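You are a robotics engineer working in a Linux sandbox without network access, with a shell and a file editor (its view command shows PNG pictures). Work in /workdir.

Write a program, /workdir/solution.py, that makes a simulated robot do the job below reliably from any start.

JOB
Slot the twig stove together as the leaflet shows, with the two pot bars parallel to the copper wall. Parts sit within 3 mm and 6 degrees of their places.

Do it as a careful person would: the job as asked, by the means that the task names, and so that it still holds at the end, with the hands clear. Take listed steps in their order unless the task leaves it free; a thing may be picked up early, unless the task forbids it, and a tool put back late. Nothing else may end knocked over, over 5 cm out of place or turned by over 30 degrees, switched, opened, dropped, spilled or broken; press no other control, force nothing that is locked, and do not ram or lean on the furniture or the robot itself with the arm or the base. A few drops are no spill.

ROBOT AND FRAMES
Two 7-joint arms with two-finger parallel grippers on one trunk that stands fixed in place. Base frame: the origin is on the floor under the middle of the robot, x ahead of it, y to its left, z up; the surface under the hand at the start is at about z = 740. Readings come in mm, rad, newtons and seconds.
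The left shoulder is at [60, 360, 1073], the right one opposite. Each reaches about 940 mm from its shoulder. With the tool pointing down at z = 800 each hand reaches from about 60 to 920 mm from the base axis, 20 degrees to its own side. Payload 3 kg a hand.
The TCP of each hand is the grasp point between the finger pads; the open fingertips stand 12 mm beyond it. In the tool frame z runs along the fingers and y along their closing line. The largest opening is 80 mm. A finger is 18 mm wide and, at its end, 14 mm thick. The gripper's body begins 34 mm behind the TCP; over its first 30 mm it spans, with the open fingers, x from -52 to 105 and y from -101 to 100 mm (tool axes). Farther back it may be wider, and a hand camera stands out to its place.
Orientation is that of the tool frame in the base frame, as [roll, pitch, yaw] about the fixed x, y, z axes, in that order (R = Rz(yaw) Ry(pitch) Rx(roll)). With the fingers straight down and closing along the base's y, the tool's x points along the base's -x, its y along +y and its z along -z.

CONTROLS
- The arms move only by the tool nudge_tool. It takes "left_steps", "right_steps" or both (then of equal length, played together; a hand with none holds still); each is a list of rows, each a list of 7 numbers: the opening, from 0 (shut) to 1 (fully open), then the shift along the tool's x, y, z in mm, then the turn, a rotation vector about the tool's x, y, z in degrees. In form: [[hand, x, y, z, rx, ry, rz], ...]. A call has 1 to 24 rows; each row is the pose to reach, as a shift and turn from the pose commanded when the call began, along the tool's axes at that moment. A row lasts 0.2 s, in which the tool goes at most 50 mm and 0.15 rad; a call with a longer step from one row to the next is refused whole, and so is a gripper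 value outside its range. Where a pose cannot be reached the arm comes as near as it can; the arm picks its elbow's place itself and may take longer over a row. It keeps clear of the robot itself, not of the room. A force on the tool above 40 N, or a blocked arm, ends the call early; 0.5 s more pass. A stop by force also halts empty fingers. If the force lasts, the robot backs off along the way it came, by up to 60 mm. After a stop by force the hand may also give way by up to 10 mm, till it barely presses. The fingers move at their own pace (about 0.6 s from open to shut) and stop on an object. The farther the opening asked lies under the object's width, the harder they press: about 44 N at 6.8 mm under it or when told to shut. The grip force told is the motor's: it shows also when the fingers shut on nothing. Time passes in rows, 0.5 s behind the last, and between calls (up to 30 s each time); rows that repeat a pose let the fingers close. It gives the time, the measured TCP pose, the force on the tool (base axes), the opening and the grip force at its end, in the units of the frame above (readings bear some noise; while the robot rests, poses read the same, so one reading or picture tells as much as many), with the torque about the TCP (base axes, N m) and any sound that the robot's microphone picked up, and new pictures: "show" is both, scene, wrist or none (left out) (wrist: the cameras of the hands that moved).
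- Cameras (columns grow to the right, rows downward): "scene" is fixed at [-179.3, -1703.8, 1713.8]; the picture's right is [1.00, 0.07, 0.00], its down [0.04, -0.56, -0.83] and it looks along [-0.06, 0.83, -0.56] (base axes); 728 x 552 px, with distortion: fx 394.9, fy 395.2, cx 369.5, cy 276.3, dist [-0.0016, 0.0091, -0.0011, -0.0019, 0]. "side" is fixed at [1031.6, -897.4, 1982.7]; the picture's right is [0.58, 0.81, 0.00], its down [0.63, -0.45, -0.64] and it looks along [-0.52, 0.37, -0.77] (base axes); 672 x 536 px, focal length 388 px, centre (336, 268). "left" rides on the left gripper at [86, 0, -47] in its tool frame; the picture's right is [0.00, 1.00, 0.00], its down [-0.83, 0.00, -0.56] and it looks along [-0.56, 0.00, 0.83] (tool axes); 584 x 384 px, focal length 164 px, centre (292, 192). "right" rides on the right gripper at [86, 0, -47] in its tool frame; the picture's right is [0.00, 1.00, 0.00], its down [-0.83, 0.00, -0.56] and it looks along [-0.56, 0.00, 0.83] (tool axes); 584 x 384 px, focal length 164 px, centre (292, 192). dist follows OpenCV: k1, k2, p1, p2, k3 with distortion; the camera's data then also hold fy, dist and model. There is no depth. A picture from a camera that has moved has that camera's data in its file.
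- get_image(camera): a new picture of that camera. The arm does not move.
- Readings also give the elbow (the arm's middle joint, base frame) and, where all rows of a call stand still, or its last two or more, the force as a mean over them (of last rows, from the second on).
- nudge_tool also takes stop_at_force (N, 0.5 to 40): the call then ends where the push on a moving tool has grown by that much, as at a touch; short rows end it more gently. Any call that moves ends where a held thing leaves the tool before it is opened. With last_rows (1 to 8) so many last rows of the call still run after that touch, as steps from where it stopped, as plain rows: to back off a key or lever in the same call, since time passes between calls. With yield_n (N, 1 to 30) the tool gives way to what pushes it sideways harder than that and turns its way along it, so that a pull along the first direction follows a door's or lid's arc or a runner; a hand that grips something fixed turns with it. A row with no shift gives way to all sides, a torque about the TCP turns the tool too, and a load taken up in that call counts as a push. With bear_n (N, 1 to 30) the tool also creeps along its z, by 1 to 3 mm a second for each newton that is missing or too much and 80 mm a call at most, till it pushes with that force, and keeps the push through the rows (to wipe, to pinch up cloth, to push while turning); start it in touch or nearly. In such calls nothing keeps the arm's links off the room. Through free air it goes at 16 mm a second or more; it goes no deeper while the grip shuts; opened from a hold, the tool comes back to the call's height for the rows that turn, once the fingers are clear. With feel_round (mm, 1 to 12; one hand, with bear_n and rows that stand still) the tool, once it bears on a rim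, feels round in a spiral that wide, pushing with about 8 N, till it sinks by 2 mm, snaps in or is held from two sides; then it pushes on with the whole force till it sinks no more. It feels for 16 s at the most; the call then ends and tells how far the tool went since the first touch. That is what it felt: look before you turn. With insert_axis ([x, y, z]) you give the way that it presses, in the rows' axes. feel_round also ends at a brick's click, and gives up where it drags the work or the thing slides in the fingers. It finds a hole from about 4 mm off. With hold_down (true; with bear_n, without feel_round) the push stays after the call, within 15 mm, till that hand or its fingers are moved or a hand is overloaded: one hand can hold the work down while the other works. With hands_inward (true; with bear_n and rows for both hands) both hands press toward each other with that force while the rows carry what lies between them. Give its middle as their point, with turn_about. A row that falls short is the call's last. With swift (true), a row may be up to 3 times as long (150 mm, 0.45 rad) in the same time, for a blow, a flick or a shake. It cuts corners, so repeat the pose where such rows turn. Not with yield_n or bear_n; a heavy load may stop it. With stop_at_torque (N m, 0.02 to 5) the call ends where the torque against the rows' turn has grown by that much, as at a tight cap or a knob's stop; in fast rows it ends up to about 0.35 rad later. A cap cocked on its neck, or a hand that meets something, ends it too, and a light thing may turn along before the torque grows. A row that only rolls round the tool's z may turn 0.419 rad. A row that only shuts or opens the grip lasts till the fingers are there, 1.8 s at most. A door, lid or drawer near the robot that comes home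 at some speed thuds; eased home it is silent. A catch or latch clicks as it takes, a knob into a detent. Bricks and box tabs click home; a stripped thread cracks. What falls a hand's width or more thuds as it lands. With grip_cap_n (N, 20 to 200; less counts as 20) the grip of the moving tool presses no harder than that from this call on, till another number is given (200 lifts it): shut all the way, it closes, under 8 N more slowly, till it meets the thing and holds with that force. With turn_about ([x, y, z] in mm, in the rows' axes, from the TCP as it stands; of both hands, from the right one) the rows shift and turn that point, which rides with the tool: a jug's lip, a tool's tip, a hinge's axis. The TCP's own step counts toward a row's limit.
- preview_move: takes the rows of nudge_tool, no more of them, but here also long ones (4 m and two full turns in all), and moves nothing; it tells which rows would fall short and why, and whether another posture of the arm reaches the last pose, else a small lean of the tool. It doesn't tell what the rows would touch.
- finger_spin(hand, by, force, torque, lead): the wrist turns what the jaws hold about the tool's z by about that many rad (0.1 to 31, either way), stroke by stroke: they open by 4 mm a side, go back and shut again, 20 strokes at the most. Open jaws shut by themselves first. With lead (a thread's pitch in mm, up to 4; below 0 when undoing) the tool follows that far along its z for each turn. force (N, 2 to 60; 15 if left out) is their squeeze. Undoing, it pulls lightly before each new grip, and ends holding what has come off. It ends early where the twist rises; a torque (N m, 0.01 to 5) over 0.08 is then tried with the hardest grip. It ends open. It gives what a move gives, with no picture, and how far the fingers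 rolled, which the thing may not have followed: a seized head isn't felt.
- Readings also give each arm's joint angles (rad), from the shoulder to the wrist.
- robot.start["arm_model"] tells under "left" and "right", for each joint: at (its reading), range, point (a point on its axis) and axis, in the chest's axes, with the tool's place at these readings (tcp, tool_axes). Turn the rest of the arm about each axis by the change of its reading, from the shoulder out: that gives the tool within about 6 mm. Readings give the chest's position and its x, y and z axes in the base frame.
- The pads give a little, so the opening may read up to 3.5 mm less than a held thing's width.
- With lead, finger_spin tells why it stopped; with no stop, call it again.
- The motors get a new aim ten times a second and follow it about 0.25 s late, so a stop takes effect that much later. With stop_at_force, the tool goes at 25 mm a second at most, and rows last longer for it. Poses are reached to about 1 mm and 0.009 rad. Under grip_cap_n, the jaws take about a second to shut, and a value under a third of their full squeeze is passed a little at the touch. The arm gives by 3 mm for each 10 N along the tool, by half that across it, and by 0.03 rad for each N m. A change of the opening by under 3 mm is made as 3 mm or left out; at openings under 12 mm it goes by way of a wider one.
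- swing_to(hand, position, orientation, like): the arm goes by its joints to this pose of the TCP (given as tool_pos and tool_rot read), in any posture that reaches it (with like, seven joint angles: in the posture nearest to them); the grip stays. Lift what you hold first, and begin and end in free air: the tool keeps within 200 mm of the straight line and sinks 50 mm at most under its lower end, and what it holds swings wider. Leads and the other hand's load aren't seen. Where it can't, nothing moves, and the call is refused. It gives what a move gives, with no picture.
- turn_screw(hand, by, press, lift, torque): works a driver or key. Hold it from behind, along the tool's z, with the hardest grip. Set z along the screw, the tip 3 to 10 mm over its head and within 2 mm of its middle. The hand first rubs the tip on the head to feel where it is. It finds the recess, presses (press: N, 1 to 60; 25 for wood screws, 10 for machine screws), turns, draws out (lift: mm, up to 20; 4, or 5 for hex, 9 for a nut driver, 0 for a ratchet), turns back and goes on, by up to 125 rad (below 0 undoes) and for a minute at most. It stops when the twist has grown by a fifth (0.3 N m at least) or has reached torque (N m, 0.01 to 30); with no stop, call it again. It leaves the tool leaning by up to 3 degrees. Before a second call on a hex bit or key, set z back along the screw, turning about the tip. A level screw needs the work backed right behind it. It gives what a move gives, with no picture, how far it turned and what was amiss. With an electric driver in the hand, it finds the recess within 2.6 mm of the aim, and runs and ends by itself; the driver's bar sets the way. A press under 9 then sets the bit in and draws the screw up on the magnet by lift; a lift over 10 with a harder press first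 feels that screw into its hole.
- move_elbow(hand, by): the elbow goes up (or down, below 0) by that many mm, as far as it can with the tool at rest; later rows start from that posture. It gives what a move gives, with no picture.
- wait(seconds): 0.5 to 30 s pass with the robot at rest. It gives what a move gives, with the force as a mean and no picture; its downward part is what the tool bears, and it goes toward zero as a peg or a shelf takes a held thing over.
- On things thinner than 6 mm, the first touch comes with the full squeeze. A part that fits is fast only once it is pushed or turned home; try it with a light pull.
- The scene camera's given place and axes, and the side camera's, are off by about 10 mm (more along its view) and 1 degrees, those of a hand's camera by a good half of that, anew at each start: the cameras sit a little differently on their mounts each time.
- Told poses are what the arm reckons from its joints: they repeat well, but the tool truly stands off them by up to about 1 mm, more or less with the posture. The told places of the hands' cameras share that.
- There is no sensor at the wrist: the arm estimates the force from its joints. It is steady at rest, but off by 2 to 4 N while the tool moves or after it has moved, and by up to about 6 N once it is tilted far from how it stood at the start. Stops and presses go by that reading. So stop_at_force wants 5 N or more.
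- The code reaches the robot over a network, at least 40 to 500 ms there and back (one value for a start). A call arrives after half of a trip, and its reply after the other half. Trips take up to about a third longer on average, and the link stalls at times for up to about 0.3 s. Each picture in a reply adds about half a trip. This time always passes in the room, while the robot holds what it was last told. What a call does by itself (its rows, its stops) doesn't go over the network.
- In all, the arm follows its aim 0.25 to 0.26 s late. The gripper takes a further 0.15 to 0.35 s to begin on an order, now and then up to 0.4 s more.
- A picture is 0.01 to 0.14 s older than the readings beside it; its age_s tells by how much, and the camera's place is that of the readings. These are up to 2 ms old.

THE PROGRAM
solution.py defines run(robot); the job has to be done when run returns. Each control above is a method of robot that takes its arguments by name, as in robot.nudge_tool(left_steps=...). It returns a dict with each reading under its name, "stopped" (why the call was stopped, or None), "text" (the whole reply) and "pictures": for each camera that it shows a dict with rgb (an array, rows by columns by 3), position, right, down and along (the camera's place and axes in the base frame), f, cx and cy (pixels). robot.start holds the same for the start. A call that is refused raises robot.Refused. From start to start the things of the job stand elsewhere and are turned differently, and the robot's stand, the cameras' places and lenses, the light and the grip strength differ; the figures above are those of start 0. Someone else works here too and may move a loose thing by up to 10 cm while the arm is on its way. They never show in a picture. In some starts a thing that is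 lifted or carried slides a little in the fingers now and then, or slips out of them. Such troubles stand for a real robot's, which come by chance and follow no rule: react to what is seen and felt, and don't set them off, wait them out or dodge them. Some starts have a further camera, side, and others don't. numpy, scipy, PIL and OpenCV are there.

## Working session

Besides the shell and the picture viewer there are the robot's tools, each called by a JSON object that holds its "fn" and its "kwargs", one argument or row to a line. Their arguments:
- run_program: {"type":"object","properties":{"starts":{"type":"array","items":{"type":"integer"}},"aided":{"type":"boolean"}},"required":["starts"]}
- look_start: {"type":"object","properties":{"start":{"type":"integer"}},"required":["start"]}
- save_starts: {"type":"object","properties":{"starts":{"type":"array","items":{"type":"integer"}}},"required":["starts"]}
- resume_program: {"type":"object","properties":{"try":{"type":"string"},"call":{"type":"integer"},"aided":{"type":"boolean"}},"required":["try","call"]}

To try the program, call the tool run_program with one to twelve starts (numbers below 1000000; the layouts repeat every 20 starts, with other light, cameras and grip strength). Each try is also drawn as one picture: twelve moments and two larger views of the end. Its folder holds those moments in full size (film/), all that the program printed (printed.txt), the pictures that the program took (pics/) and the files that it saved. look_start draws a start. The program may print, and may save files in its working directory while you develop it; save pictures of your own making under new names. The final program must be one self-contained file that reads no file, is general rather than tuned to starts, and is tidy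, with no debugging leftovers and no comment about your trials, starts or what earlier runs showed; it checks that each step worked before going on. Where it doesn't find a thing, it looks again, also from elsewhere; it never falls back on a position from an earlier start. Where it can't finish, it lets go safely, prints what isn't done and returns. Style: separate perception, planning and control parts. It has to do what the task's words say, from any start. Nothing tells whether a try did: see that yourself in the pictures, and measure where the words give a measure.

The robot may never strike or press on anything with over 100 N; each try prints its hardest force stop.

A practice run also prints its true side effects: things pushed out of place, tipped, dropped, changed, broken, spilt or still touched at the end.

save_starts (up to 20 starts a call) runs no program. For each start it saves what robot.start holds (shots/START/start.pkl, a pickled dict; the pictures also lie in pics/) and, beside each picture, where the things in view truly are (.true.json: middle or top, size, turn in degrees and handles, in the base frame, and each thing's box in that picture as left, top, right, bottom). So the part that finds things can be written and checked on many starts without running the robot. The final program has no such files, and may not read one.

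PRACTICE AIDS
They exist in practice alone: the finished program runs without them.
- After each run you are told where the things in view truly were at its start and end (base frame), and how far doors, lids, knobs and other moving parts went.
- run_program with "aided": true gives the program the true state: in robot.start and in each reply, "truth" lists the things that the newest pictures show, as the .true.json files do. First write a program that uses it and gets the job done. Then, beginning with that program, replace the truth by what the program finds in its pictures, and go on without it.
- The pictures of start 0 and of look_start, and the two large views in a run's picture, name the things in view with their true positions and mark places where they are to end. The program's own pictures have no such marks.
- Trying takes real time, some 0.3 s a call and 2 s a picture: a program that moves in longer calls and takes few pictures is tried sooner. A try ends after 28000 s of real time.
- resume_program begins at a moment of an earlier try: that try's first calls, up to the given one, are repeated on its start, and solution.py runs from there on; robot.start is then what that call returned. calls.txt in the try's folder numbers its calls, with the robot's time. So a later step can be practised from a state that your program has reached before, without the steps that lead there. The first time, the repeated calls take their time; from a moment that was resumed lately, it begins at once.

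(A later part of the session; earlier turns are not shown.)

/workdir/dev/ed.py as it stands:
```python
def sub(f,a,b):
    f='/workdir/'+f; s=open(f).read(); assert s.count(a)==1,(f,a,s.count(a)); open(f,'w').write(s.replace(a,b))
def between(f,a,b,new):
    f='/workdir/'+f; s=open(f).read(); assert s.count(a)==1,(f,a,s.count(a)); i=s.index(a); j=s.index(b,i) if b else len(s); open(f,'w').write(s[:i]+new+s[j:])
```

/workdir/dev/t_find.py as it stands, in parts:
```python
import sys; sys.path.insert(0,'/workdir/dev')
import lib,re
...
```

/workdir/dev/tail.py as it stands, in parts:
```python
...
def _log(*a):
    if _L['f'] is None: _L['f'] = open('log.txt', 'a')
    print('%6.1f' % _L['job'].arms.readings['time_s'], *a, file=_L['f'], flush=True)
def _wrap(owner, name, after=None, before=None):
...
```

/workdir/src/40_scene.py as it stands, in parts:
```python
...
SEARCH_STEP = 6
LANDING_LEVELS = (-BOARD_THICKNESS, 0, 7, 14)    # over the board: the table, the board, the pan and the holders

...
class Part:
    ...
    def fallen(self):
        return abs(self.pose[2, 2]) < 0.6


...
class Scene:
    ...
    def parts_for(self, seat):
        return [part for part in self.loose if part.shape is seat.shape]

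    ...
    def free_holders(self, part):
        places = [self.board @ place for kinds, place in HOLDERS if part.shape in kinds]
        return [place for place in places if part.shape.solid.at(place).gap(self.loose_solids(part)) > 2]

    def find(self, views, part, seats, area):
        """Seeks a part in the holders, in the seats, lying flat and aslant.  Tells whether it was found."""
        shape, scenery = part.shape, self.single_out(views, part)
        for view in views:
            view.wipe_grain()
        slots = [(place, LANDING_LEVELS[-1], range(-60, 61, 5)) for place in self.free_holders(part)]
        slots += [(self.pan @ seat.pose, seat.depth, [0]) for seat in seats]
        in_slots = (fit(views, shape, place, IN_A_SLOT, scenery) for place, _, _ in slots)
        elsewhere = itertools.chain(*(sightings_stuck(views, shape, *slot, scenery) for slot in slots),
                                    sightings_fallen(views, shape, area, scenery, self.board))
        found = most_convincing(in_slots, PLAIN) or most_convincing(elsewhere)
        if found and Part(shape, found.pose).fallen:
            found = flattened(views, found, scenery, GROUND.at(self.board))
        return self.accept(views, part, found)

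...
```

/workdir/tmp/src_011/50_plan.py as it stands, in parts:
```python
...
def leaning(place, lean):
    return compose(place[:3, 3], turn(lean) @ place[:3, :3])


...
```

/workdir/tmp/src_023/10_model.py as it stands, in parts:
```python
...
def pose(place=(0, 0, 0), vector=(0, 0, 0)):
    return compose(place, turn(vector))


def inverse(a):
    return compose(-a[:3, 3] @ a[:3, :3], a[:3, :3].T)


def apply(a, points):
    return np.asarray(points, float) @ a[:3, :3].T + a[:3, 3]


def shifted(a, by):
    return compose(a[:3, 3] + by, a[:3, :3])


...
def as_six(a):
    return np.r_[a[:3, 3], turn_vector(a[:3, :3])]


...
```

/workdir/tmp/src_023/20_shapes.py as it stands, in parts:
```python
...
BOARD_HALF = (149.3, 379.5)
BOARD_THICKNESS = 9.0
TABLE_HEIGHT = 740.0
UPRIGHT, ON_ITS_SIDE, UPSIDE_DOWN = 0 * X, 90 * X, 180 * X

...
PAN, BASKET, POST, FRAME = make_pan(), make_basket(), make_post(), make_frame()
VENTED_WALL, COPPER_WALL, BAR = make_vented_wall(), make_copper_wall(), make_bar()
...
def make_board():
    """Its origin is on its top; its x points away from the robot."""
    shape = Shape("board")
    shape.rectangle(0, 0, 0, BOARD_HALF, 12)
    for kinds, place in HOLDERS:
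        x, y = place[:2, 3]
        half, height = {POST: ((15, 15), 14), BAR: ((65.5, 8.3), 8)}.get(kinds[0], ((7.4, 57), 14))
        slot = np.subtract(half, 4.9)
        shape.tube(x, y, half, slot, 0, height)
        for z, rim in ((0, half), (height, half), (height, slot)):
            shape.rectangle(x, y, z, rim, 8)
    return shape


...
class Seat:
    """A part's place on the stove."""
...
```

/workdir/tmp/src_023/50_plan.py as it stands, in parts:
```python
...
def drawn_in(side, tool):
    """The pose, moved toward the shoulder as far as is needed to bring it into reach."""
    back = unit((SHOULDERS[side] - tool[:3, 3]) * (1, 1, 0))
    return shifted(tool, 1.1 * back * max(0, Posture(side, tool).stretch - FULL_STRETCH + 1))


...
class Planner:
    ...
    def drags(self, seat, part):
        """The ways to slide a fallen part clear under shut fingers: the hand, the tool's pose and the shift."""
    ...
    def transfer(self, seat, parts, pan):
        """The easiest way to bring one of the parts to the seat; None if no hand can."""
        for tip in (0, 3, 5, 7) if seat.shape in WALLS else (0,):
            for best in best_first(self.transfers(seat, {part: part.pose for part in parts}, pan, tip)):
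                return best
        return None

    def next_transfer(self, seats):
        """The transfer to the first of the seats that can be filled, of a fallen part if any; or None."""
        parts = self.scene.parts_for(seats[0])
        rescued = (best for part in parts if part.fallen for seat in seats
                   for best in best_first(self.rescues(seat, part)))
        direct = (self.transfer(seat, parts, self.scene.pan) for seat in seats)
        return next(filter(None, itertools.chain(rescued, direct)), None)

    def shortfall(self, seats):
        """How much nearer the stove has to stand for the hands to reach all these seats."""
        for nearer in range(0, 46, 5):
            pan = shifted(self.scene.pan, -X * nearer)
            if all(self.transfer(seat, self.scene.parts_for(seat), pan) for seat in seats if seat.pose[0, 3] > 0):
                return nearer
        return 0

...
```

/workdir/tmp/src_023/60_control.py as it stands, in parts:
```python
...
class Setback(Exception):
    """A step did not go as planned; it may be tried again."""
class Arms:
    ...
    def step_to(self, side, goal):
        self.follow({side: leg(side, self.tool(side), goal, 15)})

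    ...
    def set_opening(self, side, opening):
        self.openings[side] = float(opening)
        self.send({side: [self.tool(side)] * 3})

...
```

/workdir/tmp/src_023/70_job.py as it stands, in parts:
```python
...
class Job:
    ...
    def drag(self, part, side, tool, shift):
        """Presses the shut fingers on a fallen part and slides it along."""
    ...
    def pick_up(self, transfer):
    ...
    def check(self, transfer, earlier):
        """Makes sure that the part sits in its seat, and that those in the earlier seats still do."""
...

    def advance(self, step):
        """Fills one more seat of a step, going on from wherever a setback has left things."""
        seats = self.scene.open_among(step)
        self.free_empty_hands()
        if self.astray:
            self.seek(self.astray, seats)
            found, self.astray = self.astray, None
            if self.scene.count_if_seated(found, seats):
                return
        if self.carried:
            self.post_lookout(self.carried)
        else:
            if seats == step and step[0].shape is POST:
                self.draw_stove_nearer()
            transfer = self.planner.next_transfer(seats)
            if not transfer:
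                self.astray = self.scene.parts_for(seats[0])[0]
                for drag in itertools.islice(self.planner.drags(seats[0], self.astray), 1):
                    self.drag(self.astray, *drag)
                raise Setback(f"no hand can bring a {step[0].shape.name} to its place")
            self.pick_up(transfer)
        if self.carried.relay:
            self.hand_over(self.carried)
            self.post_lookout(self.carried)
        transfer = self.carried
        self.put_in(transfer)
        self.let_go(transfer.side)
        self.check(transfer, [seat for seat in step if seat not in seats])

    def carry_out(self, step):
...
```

```bash
cd /workdir; cat > /tmp/e.py <<'E'
import sys; sys.path.insert(0,'/workdir/dev')
from ed import *
f='src/50_plan.py'
sub(f,'    def shortfall(self','''    def parking(self, fallen):
        """The transfer that takes the copper wall out of a fallen wall's way, to a free holder; or None."""
        def remoteness(place):
            return np.linalg.norm(place[:3, 3] - fallen.middle)

        for wall in self.scene.loose:
            if wall.shape is COPPER_WALL and fallen.shape is VENTED_WALL:
                place = max(self.scene.free_holders(wall) + [wall.pose], key=remoteness)
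                if remoteness(place) > remoteness(wall.pose) + 15:
                    holder = Seat(COPPER_WALL, inverse(self.scene.pan) @ place, HOLDER_HEIGHT, 8)
                    return self.transfer(holder, [wall], self.scene.pan)
        return None

    def shortfall(self''')
f='src/20_shapes.py'
sub(f,"{POST: ((15, 15), 14), BAR: ((65.5, 8.3), 8)}.get(kinds[0], ((7.4, 57), 14))\n","{POST: (15, 15), BAR: (65.5, 8.3)}.get(kinds[0], (7.4, 57))\n        height = 8 if BAR in kinds else HOLDER_HEIGHT\n")
sub(f,"half, height = {POST","half = {POST")
sub(f,"BOARD_THICKNESS = 9.0\n","BOARD_THICKNESS = 9.0\nHOLDER_HEIGHT = 14.0\n")
f='src/40_scene.py'
sub(f,"(-BOARD_THICKNESS, 0, 7, 14)    # over the board: the table, the board, the pan and the holders","(-BOARD_THICKNESS, 0, 7, HOLDER_HEIGHT)    # the table, the board, the pan and the holders")
sub(f,"LANDING_LEVELS[-1]","HOLDER_HEIGHT")
f='src/70_job.py'
between(f,'            transfer = self.planner.next_transfer(seats)\n','        if self.carried.relay:','''            self.pick_up(self.planner.next_transfer(seats) or self.make_room(seats[0]))
''')
sub(f,'''        self.check(transfer, [seat for seat in step if seat not in seats])
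''','''        if transfer.seat in seats:
            self.check(transfer, [seat for seat in step if seat not in seats])
''')
sub(f,'    def advance(self','''    def make_room(self, seat):
        """Slides a fallen part to where it can be taken, or else gives a transfer that clears the way to it."""
        part = self.astray = self.scene.parts_for(seat)[0]
        if drag := next(self.planner.drags(seat, part), None):
            self.drag(part, *drag)
        elif parking := self.planner.parking(part):
            return parking
        raise Setback(f"no hand could take the {part.shape.name} as it lay")

    def advance(self''')
E
python /tmp/e.py; cat > dev/exp12.py <<'E'


_rng = []
_done = []
_pick = Job.pick_up
def _pick_and_drop(job, t):
    _pick(job, t)
    A, side = job.arms, t.side
    if not _rng: _rng.append(np.random.default_rng(int(abs(A.robot.start['left_tool_pos'][0] * 1000))))
    r = _rng[0]
    x = apply(inverse(job.scene.board), t.source[:3, 3])[0]
    if t.part.shape is VENTED_WALL and len(_done) < 5 and x > -40 and not t.tipping and not any(abs(p.pose[2,2])<.9 for p in job.scene.loose):
        _done.append(t.part)
        tool = A.tool(side)
        goal = leaning(shifted(tool, Z * r.uniform(15, 60) + X * r.uniform(4, 9)), Y * r.uniform(1, 4))
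        A.step_to(side, drawn_in(side, goal))
        A.set_opening(side, t.grip.width + 6)
        A.step_to(side, drawn_in(side, shifted(goal, 30 * Z))); A.set_opening(side, 0)
        _log('DROP', t.part.shape.name, 0, (A.tool(side) @ job.in_hand)[:3, 3])
        raise Setback('injected')
Job.pick_up = _pick_and_drop
_wrap(Job, 'drag', None, lambda j, part, side, tool, shift: _log('PLAN DRAG', part.shape.name, side, shift))
_wrap(Job, 'tip_up', None, lambda j, t, v: _log('PLAN TIP', as_six(t.source)))
_wrap(Planner, 'parking', lambda r, *a: r and _log('SETBACK in parking PARK'))
SPARE_TRIES = 14
E
dev/build.sh dev/exp12.py
```

```text
2066 solution.py
```

{"fn": "run_program", "kwargs": {
  "starts": [5,7,12,4],
  "aided": true
}}

```text
start 5: the program ran to its end; ended at 588 s after 301 calls; force stops 0; side effects: none; picture: runs/025_start5/film.png
truly, at the start (base frame, mm): black fire basket middle [468.0, 182.0, 764.0], turned 103.0 degrees; grooved corner post middle [534.0, -55.0, 805.0], turned -90.0 degrees; grooved corner post middle [534.0, -115.0, 805.0], turned -90.0 degrees; grooved corner post middle [534.0, -175.0, 805.0], turned -90.0 degrees; grooved corner post middle [534.0, -235.0, 805.0], turned -90.0 degrees; vented stove wall middle [540.0, 360.0, 790.0], turned -90.0 degrees; vented stove wall middle [605.0, 360.0, 790.0], turned -90.0 degrees; vented stove wall middle [670.0, 360.0, 790.0], turned -90.0 degrees; copper feed wall middle [734.0, 360.0, 790.0], turned -90.0 degrees; black top frame middle [684.0, -73.0, 758.0], turned -179.0 degrees; pot bar middle [679.0, -205.0, 761.0], turned 0.0 degrees; pot bar middle [679.0, -260.0, 761.0], turned 0.0 degrees; twig stove board middle [629.0, 80.0, 751.0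], turned -90.0 degrees; square ash pan middle [654.0, 80.0, 765.0], turned -90.0 degrees
truly, at the end (base frame, mm): black fire basket middle [655.0, 80.0, 778.0], turned 139.0 degrees; grooved corner post middle [708.0, 26.0, 817.0], turned -90.0 degrees; grooved corner post middle [600.0, 26.0, 817.0], turned -90.0 degrees; grooved corner post middle [600.0, 134.0, 817.0], turned -90.0 degrees; grooved corner post middle [708.0, 134.0, 817.0], turned -179.0 degrees; vented stove wall middle [654.0, 27.0, 822.0], turned 0.0 degrees; vented stove wall middle [709.0, 79.0, 822.0], turned -90.0 degrees; vented stove wall middle [716.0, 361.0, 761.0], turned -90.0 degrees; copper feed wall middle [540.0, 360.0, 790.0], turned -90.0 degrees; black top frame middle [684.0, -73.0, 758.0], turned -179.0 degrees; pot bar middle [679.0, -205.0, 761.0], turned 0.0 degrees; pot bar middle [679.0, -260.0, 761.0], turned 0.0 degrees
Setback: injected
Setback: no hand could take the vented wall as it lay
Setback: no hand could take the vented wall as it lay
Setback: no hand could take the vented wall as it lay
Setback: no hand could take the vented wall as it lay
Setback: no hand could take the vented wall as it lay
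Setback: no hand could take the vented wall as it lay
Setback: no hand could take the vented wall as it lay
Setback: no hand could take the vented wall as it lay
Setback: no hand could take the vented wall as it lay
Setback: no hand could take the vented wall as it lay
Setback: no hand could take the vented wall as it lay
Setback: no hand could take the vented wall as it lay
Setback: no hand could take the vented wall as it lay
Giving up: a vented wall could not be put in
Not done; not in place: vented wall, copper wall, top frame, pot bar, pot bar

start 7: the program ran to its end; ended at 783 s after 425 calls; force stops 0; side effects: none; picture: runs/025_start7/film.png
truly, at the start (base frame, mm): black fire basket middle [524.0, -70.0, 765.0], turned -132.0 degrees; grooved corner post middle [584.0, -155.0, 805.0], turned -90.0 degrees; grooved corner post middle [584.0, -215.0, 805.0], turned -90.0 degrees; grooved corner post middle [584.0, -275.0, 805.0], turned -90.0 degrees; grooved corner post middle [584.0, -335.0, 805.0], turned -90.0 degrees; vented stove wall middle [590.0, 260.0, 790.0], turned -90.0 degrees; vented stove wall middle [655.0, 260.0, 790.0], turned -90.0 degrees; vented stove wall middle [720.0, 260.0, 790.0], turned -90.0 degrees; copper feed wall middle [784.0, 260.0, 790.0], turned -90.0 degrees; black top frame middle [729.0, -195.0, 758.0], turned -90.0 degrees; pot bar middle [729.0, -305.0, 761.0], turned 0.0 degrees; pot bar middle [729.0, -360.0, 761.0], turned 0.0 degrees; square ash pan middle [704.0, -20.0, 765.0], turned -90.0 degrees; twig stove board middle [679.0, -20.0, 751.0], turned -90.0 degrees
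truly, at the end (base frame, mm): black fire basket middle [704.0, -20.0, 778.0], turned -172.0 degrees; grooved corner post middle [758.0, -74.0, 817.0], turned -90.0 degrees; grooved corner post middle [650.0, -74.0, 817.0], turned -90.0 degrees; grooved corner post middle [650.0, 34.0, 817.0], turned -90.0 degrees; grooved corner post middle [758.0, 34.0, 817.0], turned 180.0 degrees; vented stove wall middle [758.0, -21.0, 822.0], turned -90.0 degrees; vented stove wall middle [704.0, 34.0, 822.0], turned 0.0 degrees; vented stove wall middle [704.0, -74.0, 822.0], turned 0.0 degrees; copper feed wall middle [650.0, -20.0, 822.0], turned -90.0 degrees; black top frame middle [704.0, -20.0, 873.0], turned -90.0 degrees; pot bar middle [683.0, -20.0, 879.0], turned 90.0 degrees; pot bar middle [726.0, -20.0, 879.0], turned 90.0 degrees
Setback: injected
Setback: the vented wall is not seen where it was
Setback: no hand could take the vented wall as it lay
Setback: no hand could take the vented wall as it lay
Setback: no hand could take the vented wall as it lay
Setback: no hand could take the vented wall as it lay
Setback: no hand could take the vented wall as it lay
Setback: no hand could take the vented wall as it lay
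Setback: stopped in row 5 (right hand): the held thing left the tool; the commanded pose is now the measured one
The stove is assembled.

start 12: the program ran to its end; ended at 813 s after 403 calls; force stops 0; side effects: none; picture: runs/025_start12/film.png
truly, at the start (base frame, mm): black fire basket middle [610.0, 61.0, 766.0], turned -122.0 degrees; grooved corner post middle [634.0, -55.0, 805.0], turned -90.0 degrees; grooved corner post middle [634.0, -115.0, 805.0], turned -90.0 degrees; grooved corner post middle [634.0, -175.0, 805.0], turned -90.0 degrees; grooved corner post middle [634.0, -235.0, 805.0], turned -90.0 degrees; vented stove wall middle [640.0, 360.0, 790.0], turned -90.0 degrees; vented stove wall middle [705.0, 360.0, 790.0], turned -90.0 degrees; vented stove wall middle [770.0, 360.0, 790.0], turned -90.0 degrees; copper feed wall middle [834.0, 360.0, 790.0], turned -90.0 degrees; black top frame middle [779.0, -95.0, 758.0], turned -90.0 degrees; pot bar middle [779.0, -205.0, 761.0], turned 0.0 degrees; pot bar middle [779.0, -260.0, 761.0], turned 0.0 degrees; twig stove board middle [729.0, 80.0, 751.0], turned -90.0 degrees; square ash pan middle [754.0, 80.0, 765.0], turned -90.0 degrees
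truly, at the end (base frame, mm): black fire basket middle [755.0, 81.0, 778.0], turned -100.0 degrees; grooved corner post middle [808.0, 134.0, 817.0], turned 0.0 degrees; grooved corner post middle [700.0, 26.0, 817.0], turned -90.0 degrees; grooved corner post middle [700.0, 135.0, 817.0], turned -180.0 degrees; grooved corner post middle [808.0, 26.0, 817.0], turned 180.0 degrees; vented stove wall middle [808.0, 80.0, 822.0], turned -90.0 degrees; vented stove wall middle [754.0, 134.0, 822.0], turned 0.0 degrees; vented stove wall middle [754.0, 26.0, 822.0], turned 0.0 degrees; copper feed wall middle [700.0, 80.0, 822.0], turned -90.0 degrees; black top frame middle [753.0, 81.0, 872.0], turned -90.0 degrees; pot bar middle [776.0, 82.0, 878.0], turned 90.0 degrees; pot bar middle [731.0, 81.0, 878.0], turned 90.0 degrees
Setback: injected
Setback: the vented wall is not seen where it was
Setback: no hand could take the vented wall as it lay
Setback: no hand could take the vented wall as it lay
Setback: no hand could take the vented wall as it lay
Setback: no hand could take the vented wall as it lay
The stove is assembled.

start 4: the program ran to its end; ended at 819 s after 412 calls; force stops 1, the hardest at 40 N; side effects: none; picture: runs/025_start4/film.png
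truly, at the start (base frame, mm): black fire basket middle [616.0, 83.0, 766.0], turned 121.0 degrees; grooved corner post middle [484.0, -205.0, 805.0], turned -90.0 degrees; grooved corner post middle [484.0, -265.0, 805.0], turned -90.0 degrees; grooved corner post middle [484.0, -325.0, 805.0], turned -90.0 degrees; grooved corner post middle [484.0, -385.0, 805.0], turned -90.0 degrees; vented stove wall middle [490.0, 210.0, 790.0], turned -90.0 degrees; vented stove wall middle [555.0, 210.0, 790.0], turned -90.0 degrees; vented stove wall middle [620.0, 210.0, 790.0], turned -90.0 degrees; copper feed wall middle [684.0, 210.0, 790.0], turned -90.0 degrees; black top frame middle [629.0, -245.0, 758.0], turned -90.0 degrees; pot bar middle [629.0, -355.0, 761.0], turned 0.0 degrees; pot bar middle [629.0, -410.0, 761.0], turned 0.0 degrees; square ash pan middle [604.0, -70.0, 765.0], turned -90.0 degrees; twig stove board middle [579.0, -70.0, 751.0], turned -90.0 degrees
truly, at the end (base frame, mm): black fire basket middle [604.0, -71.0, 778.0], turned -132.0 degrees; grooved corner post middle [658.0, -124.0, 817.0], turned -90.0 degrees; grooved corner post middle [658.0, -16.0, 817.0], turned -90.0 degrees; grooved corner post middle [550.0, -124.0, 817.0], turned -90.0 degrees; grooved corner post middle [550.0, -16.0, 817.0], turned -90.0 degrees; vented stove wall middle [605.0, -125.0, 822.0], turned 0.0 degrees; vented stove wall middle [658.0, -71.0, 822.0], turned -90.0 degrees; vented stove wall middle [651.0, 211.0, 784.0], turned -90.0 degrees; copper feed wall middle [686.0, 209.0, 790.0], turned -90.0 degrees; black top frame middle [629.0, -245.0, 758.0], turned -90.0 degrees; pot bar middle [629.0, -355.0, 761.0], turned 0.0 degrees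; pot bar middle [629.0, -410.0, 761.0], turned 0.0 degrees; teal pack towel middle [615.0, -812.0, 761.0], its own corners [[711.0, -731.0, 741.0], [686.0, -805.0, 741.0], [575.0, -914.0, 758.0], [632.0, -741.0, 747.0]], 22% lying open
Setback: injected
Setback: no hand could take the vented wall as it lay
Setback: no hand could take the vented wall as it lay
Setback: no hand could take the vented wall as it lay
Setback: no hand could take the vented wall as it lay
Setback: no hand could take the vented wall as it lay
Setback: stopped in row 2 (left hand): the force on the tool passed its limit at 40 N (the readings are from after the stop); the commanded pose is now the measured one
Setback: no hand could take the vented wall as it lay
Setback: no hand could take the vented wall as it lay
Setback: no hand could take the vented wall as it lay
Setback: no hand could take the vented wall as it lay
Setback: no hand could take the vented wall as it lay
Setback: no hand could take the vented wall as it lay
Setback: no hand could take the vented wall as it lay
Setback: no hand could take the vented wall as it lay
Giving up: a vented wall could not be put in
Not done; not in place: vented wall, copper wall, top frame, pot bar, pot bar
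```

```bash
cd /workdir && ls && wc -l src/*.py && cat dev/build.sh
```

```text
dev
pics
runs
shots
solution.py
src
start0
tmp
  176 src/10_model.py
  313 src/20_shapes.py
  269 src/30_vision.py
  345 src/40_scene.py
  430 src/50_plan.py
   93 src/60_control.py
  354 src/70_job.py
 1980 total
#!/bin/bash
cd /workdir; if [ "$1" = final ]; then cat src/[1-8]*.py > solution.py; else cat src/[1-8]*.py dev/tail.py $1 > solution.py; fi; python -c "import solution" && wc -l solution.py; rm -rf __pycache__
```

```bash
cd /workdir && cat src/70_job.py
```

```text
# =============================================================================
# The job
# =============================================================================

SPARE_TRIES = 8                        # for each of the leaflet's steps
TOUCH, PUSH, SNAG = 7.0, 13.0, 20.0    # newtons


class Job:
    def __init__(self, robot):
        self.arms = Arms(robot)
        self.scene = Scene()
        self.planner = Planner(self.scene)
        self.steps = leaflet_steps()
        self.seats = [seat for step in self.steps for seat in step]
        self.carried = None    # the transfer whose part is in the fingers
        self.in_hand = None    # that part's pose in the tool's frame
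        self.astray = None     # a part that has to be seen again before the work goes on

    # ---- moving

    def load_of(self, side):
        return self.carried if self.carried and self.carried.side == side else None

    def move(self, side, path):
        if not self.load_of(side):
            self.arms.raise_elbow(side)
        self.arms.follow({side: path})

    def path_to(self, side, goal):
        return self.planner.route(side, self.arms.tool(side), goal, self.load_of(side))

    def withdraw(self, side, back=0):
        self.move(side, self.path_to(side, self.planner.rest_pose(side, back)))

    def travel(self, side, goal):
        """Takes a hand, with what it carries, to a pose; the other arm makes way if it has to."""
        path, other = self.path_to(side, goal), OTHER[side]
        for back in (0, 120):
            if not passes(side, path, self.arms.solid(other)):
                self.withdraw(other, back)
        if not passes(side, path, self.arms.solid(other)):
            raise Setback("the arms are in each other's way")
        self.move(side, path)

    def post_lookout(self, transfer):
        """Puts the free hand where its camera will see the part over its seat from the side."""
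        other = OTHER[transfer.side]
        if not transfer.relay:
            lookout = self.planner.lookout(transfer, self.arms.tool(other), self.arms.solid(transfer.side))
            if lookout is not None:
                self.travel(other, lookout)

    # ---- looking

    def take_views(self, sides=SIDES):
        hands = sum((hand_solid(self.arms.width(side)).at(self.arms.tool(side)) for side in SIDES), Boxes())
        return [View(self.arms.picture(side), self.arms.tool(side), self.arms.width(side), self.scene.mounts[side],
                     hands) for side in sides]

    def look(self, side):
        """A view from this hand and one from the other, their poses corrected by the board and the stove."""
        if self.carried:
            self.carried.part.pose = self.arms.tool(self.carried.side) @ self.in_hand
        views = self.take_views((side, OTHER[side]))
        if not self.scene.take_bearings(views):
            self.scene.find_stove(self.look_round(self.scene.pan))
            raise Setback("the stove is not seen where it was")
        return views

    def look_round(self, place):
        """Views of a place on the board from several sides."""
        spot = self.scene.on_board(place)[:3, 3]
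        side = min((side for side in SIDES if not self.load_of(side)),
                   key=lambda side: np.linalg.norm(SHOULDERS[side] - spot))
        self.withdraw(OTHER[side])
        views = []
        for stop in self.planner.round_tour(side, spot):
            self.travel(side, stop)
            views += self.take_views([side])
        self.scene.take_bearings(views)
        return views

    def survey(self):
        for lap in range(4):
            self.scene.mounts = Scene().mounts
            views = self.take_views()
            for view in views:
                spot_mount(view)
            self.scene.board = spot_board(views)
            for goals in zip(*(self.planner.survey_poses(side, lap) for side in SIDES)):
                self.arms.follow({side: leg(side, self.arms.tool(side), goal, FREE_PACE)
                                  for side, goal in zip(SIDES, goals)})
                views += self.take_views()
            if self.scene.board is not None and self.scene.survey(views):
                return
        raise Setback("the kit was not found")

    def seek(self, part, seats):
        """Looks for a part, first round where it was and then all over the board."""
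        views = self.look_round(part.pose)
        if not self.scene.find(views, part, seats, search_area(self.scene.board, part.pose)):
            for s in SIGNS:
                views += self.look_round(self.scene.board @ pose(s * 200 * Y))
            if not self.scene.find(views, part, seats, search_area(self.scene.board)):
                raise Setback(f"a {part.shape.name} is nowhere to be seen")

    # ---- gripping

    def reach(self, side, tool, opening, back=Z):
        self.arms.openings[side] = opening
        self.arms.step_to(side, shifted(tool, back * (LOOK_HEIGHT - 5)))
        if self.arms.feel_to(side, tool, TOUCH + 2) and distance(self.arms.tool(side), tool)[0] > 2.5:
            raise Setback("the fingers met something on their way down")

    def shut(self, side, grip):
        self.arms.set_opening(side, 0)
        if not self.arms.holds(side, grip.width):
            raise Setback("the fingers missed their grip")

    def tip_up(self, transfer, view):
        side, tipping, tool = transfer.side, transfer.tipping, view.as_told(transfer.grasp)
        self.reach(side, view.as_told(tipping.behind), TIPPING_OPENING)
        if not self.arms.feel_to(side, view.as_told(tipping.beyond), TOUCH):
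            raise Setback("the fallen wall did not come up against the holder")
        path = arc(view.as_told(transfer.source), self.arms.tool(side), shifted(tool, Z * 5), tipping.pad)
        if self.arms.send({side: path + [tool]}, stop_at_force=SNAG + TOUCH):
            raise Setback("the fallen wall is caught")

    def drag(self, part, side, tool, shift):
        """Presses the shut fingers on a fallen part and slides it along."""
        self.travel(side, shifted(tool, Z * LOOK_HEIGHT))
        views = self.look(side)
        if self.scene.confirm(views, part):
            self.arms.set_opening(side, 0)
            if self.arms.feel_to(side, shifted(views[0].as_told(tool), -Z * 6), TOUCH):
                self.arms.wipe_to(side, shifted(self.arms.tool(side), shift), TOUCH)
            self.let_go(side)

    def grasp(self, transfer, view, back=Z):
        """Grips a part where the hand's view has just shown it."""
        side, part = transfer.side, transfer.part
        if transfer.tipping:
            self.tip_up(transfer, view)
        else:
            source = part.shape.nearest_alike(part.pose, transfer.source)
            if distance(source, transfer.source)[1] > 30:
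                raise Setback(f"the {part.shape.name} lies another way round")
            transfer.source = source
            opening = transfer.grip.opening(PICK_PLAY + np.linalg.norm(transfer.lean))
            self.reach(side, view.as_told(transfer.grasp), opening, back)
        self.shut(side, transfer.grip)
        along_pads = as_six(inverse(self.arms.tool(side)) @ view.as_told(transfer.grasp)) * (1, 0, 1, 0, 1, 0)
        self.carried, self.in_hand, self.astray = transfer, as_pose(along_pads) @ inverse(transfer.grip.pose), None

    def let_go(self, side, back=Z):
        """Opens the fingers a little, draws them back, and opens them wide."""
        if self.load_of(side):
            self.astray, self.carried = self.carried.part, None
            self.astray.pose = self.arms.tool(side) @ self.in_hand
        if self.arms.openings[side] == 0:
            self.arms.set_opening(side, min(FULL_OPENING, max(13, self.arms.width(side) + 2 * RELEASE_PLAY)))
        self.arms.step_to(side, drawn_in(side, shifted(self.arms.tool(side), back * LOOK_HEIGHT)))
        self.arms.openings[side] = FULL_OPENING
        self.arms.step_to(side, drawn_in(side, shifted(self.arms.tool(side), back * 20)))

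    def free_empty_hands(self):
        for side in SIDES:
            holding = self.load_of(side) and self.arms.holds(side, self.carried.grip.width)
            if self.arms.openings[side] < FULL_OPENING and not holding:
                self.let_go(side)

    # ---- one part

    def pick_up(self, transfer):
        side, part = transfer.side, transfer.part
        self.travel(side, self.planner.viewpoint(transfer))
        self.post_lookout(transfer)
        views = self.look(side)
        self.astray = part
        if not self.scene.confirm(views, part, STILL_THERE.get(part.shape, MISSING)):
            raise Setback(f"the {part.shape.name} is not seen where it was")
        self.grasp(transfer, views[0])
        if self.arms.feel_to(side, shifted(self.arms.tool(side), Z * 18), SNAG):
            self.let_go(side)
            raise Setback(f"the {part.shape.name} is caught")

    def hand_over(self, transfer):
        giver, relay = transfer.side, transfer.relay
        back = -relay.grasp[:3, 2]
        self.withdraw(relay.side)
        self.travel(giver, relay.source @ transfer.grip.pose)
        self.move(relay.side, self.path_to(relay.side, shifted(relay.grasp, back * MEETING_APPROACH)))
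        self.arms.step_to(relay.side, shifted(relay.grasp, back * LOOK_HEIGHT))
        self.grasp(relay, self.measure(transfer, True)[1], back)
        self.let_go(giver, -self.arms.tool(giver)[:3, 2])
        self.arms.step_to(giver, self.arms.tool(giver) @ pose(-Z * MEETING_APPROACH / 2))

    def measure(self, transfer, knocked):
        """Finds out how the part sits in the fingers.  Gives the views that showed it."""
        if not self.arms.holds(transfer.side, transfer.grip.width):
            raise Setback(f"the {transfer.part.shape.name} slipped out")
        views = self.look(transfer.side)
        tool = views[0].tool.pose
        transfer.part.pose = tool @ self.in_hand
        self.scene.measure_held(views, transfer.part, tool, knocked)
        self.in_hand = inverse(tool) @ transfer.part.pose
        return views

    def aim(self, transfer, knocked):
        """The tool's pose at which the held part, as it is seen now, would be seated."""
        view = self.measure(transfer, knocked)[0]
        return view.as_told(self.scene.pan @ transfer.target @ inverse(self.in_hand))

    def line_up(self, transfer, knocked):
        """Brings the held part over its seat's mouth, measuring again after a large correction."""
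        side = transfer.side
        for height in (16, 12, 8):
            seated = self.aim(transfer, knocked)
            goal = shifted(seated, Z * (transfer.seat.depth + height))
            miss = np.hypot(*((goal - self.arms.tool(side)) @ self.in_hand[:, 3])[:2])
            if miss > 12:
                self.travel(side, goal)
            else:
                self.arms.feel_to(side, goal, TOUCH)
            if miss < 2:
                break
        return seated

    def put_in(self, transfer):
        """Lowers the held part into its seat; where it catches, lifts it and tries a little to one side."""
        side, seat = transfer.side, transfer.seat
        self.travel(side, self.planner.hover_pose(transfer))
        for attempt, aside in enumerate((0, 0, 2, -2)):
            seated = self.line_up(transfer, bool(attempt or transfer.tipping))
            seated = shifted(seated, aside * square_to(seated[:3, 0], Z))
            self.arms.feel_to(side, shifted(seated, Z * (seat.depth + 3)), TOUCH)
            for force in (TOUCH, PUSH):
                self.arms.feel_to(side, shifted(seated, -Z * force / 2), force)
                short = self.arms.tool(side)[2, 3] - seated[2, 3]
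                if short > seat.depth - 1.5 or short < 1.5:
                    break
            if short < seat.guided or self.arms.tool(side)[2, 3] - self.aim(transfer, True)[2, 3] < seat.guided:
                return
            lift = max(8, seat.depth + HOVER_HEIGHT - short)
            self.arms.feel_to(side, shifted(self.arms.tool(side), Z * lift), SNAG)
        self.put_back(transfer)
        raise Setback(f"the {transfer.part.shape.name} does not go in")

    def put_back(self, transfer):
        """Sets the held part down where it came from."""
        if transfer.part.shape.solid.at(transfer.source).gap(self.planner.obstacles(transfer.part)) > 10:
            raise Setback(f"the {transfer.part.shape.name} has no place to go back to")
        tool = transfer.grasp @ inverse(self.in_hand @ transfer.grip.pose)
        self.travel(transfer.side, shifted(tool, Z * 25))
        self.arms.feel_to(transfer.side, shifted(tool, -Z * 3), TOUCH)
        self.let_go(transfer.side)

    def check(self, transfer, earlier):
        """Makes sure that the part sits in its seat, and that those in the earlier seats still do."""
        part = transfer.part
        part.pose = self.scene.pan @ transfer.target
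        views = self.look(transfer.side)
        if not (self.scene.confirm(views, part) and self.scene.count_if_seated(part, [transfer.seat])):
            raise Setback(f"the {part.shape.name} is not seen in its place")
        self.astray = self.scene.dislodged(views, earlier)

    # ---- the whole stove

    def draw_stove_nearer(self):
        """Slides the pan toward the robot if the hands could not reach its far side."""
        nearer = self.planner.shortfall(self.scene.open_among(self.seats))
        for side, grip, tool in self.planner.stove_grips(nearer)[:1] if nearer else ():
            on_pan = inverse(self.scene.pan) @ tool
            self.travel(side, shifted(tool, Z * LOOK_HEIGHT))
            self.reach(side, self.look(side)[0].as_told(self.scene.pan @ on_pan), grip.opening(RELEASE_PLAY))
            self.shut(side, grip)
            start = self.arms.tool(side)
            self.arms.feel_to(side, shifted(start, -X * nearer), SNAG)
            self.scene.pan = self.scene.on_board(self.arms.tool(side) @ inverse(start) @ self.scene.pan)
            self.let_go(side)
            self.look(side)

    def make_room(self, seat):
        """Slides a fallen part to where it can be taken, or else gives a transfer that clears the way to it."""
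        part = self.astray = self.scene.parts_for(seat)[0]
        if drag := next(self.planner.drags(seat, part), None):
            self.drag(part, *drag)
        elif parking := self.planner.parking(part):
            return parking
        raise Setback(f"no hand could take the {part.shape.name} as it lay")

    def advance(self, step):
        """Fills one more seat of a step, going on from wherever a setback has left things."""
        seats = self.scene.open_among(step)
        self.free_empty_hands()
        if self.astray:
            self.seek(self.astray, seats)
            found, self.astray = self.astray, None
            if self.scene.count_if_seated(found, seats):
                return
        if self.carried:
            self.post_lookout(self.carried)
        else:
            if seats == step and step[0].shape is POST:
                self.draw_stove_nearer()
            self.pick_up(self.planner.next_transfer(seats) or self.make_room(seats[0]))
        if self.carried.relay:
            self.hand_over(self.carried)
            self.post_lookout(self.carried)
        transfer = self.carried
        self.put_in(transfer)
        self.let_go(transfer.side)
        if transfer.seat in seats:
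            self.check(transfer, [seat for seat in step if seat not in seats])

    def carry_out(self, step):
        for _ in range(len(step) + SPARE_TRIES):
            try:
                self.advance(step)
            except Setback as setback:
                print(f"Setback: {setback}")
            if not self.scene.open_among(step):
                return
        raise Setback(f"a {step[0].shape.name} could not be put in")

    def assemble(self):
        self.survey()
        for step in self.steps:
            self.carry_out(step)
        self.scene.dislodged(self.look_round(self.scene.pan), self.seats)

    def clear_hands(self):
        with suppress(Setback):
            self.free_empty_hands()
            if self.carried:
                self.put_back(self.carried)
        for side in SIDES if self.scene.pan is not None else ():
            with suppress(Setback):
                if self.load_of(side):
                    self.arms.feel_to(side, shifted(self.arms.tool(side), -Z * 220), TOUCH)
                    self.let_go(side)
                self.withdraw(side)


def run(robot):
    job = Job(robot)
    try:
        job.assemble()
    except Setback as setback:
        print(f"Giving up: {setback}")
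    job.clear_hands()
    missing = [seat.shape.name for seat in job.scene.open_among(job.seats)]
    print(f"Not done; not in place: {', '.join(missing)}" if missing else "The stove is assembled.")
```

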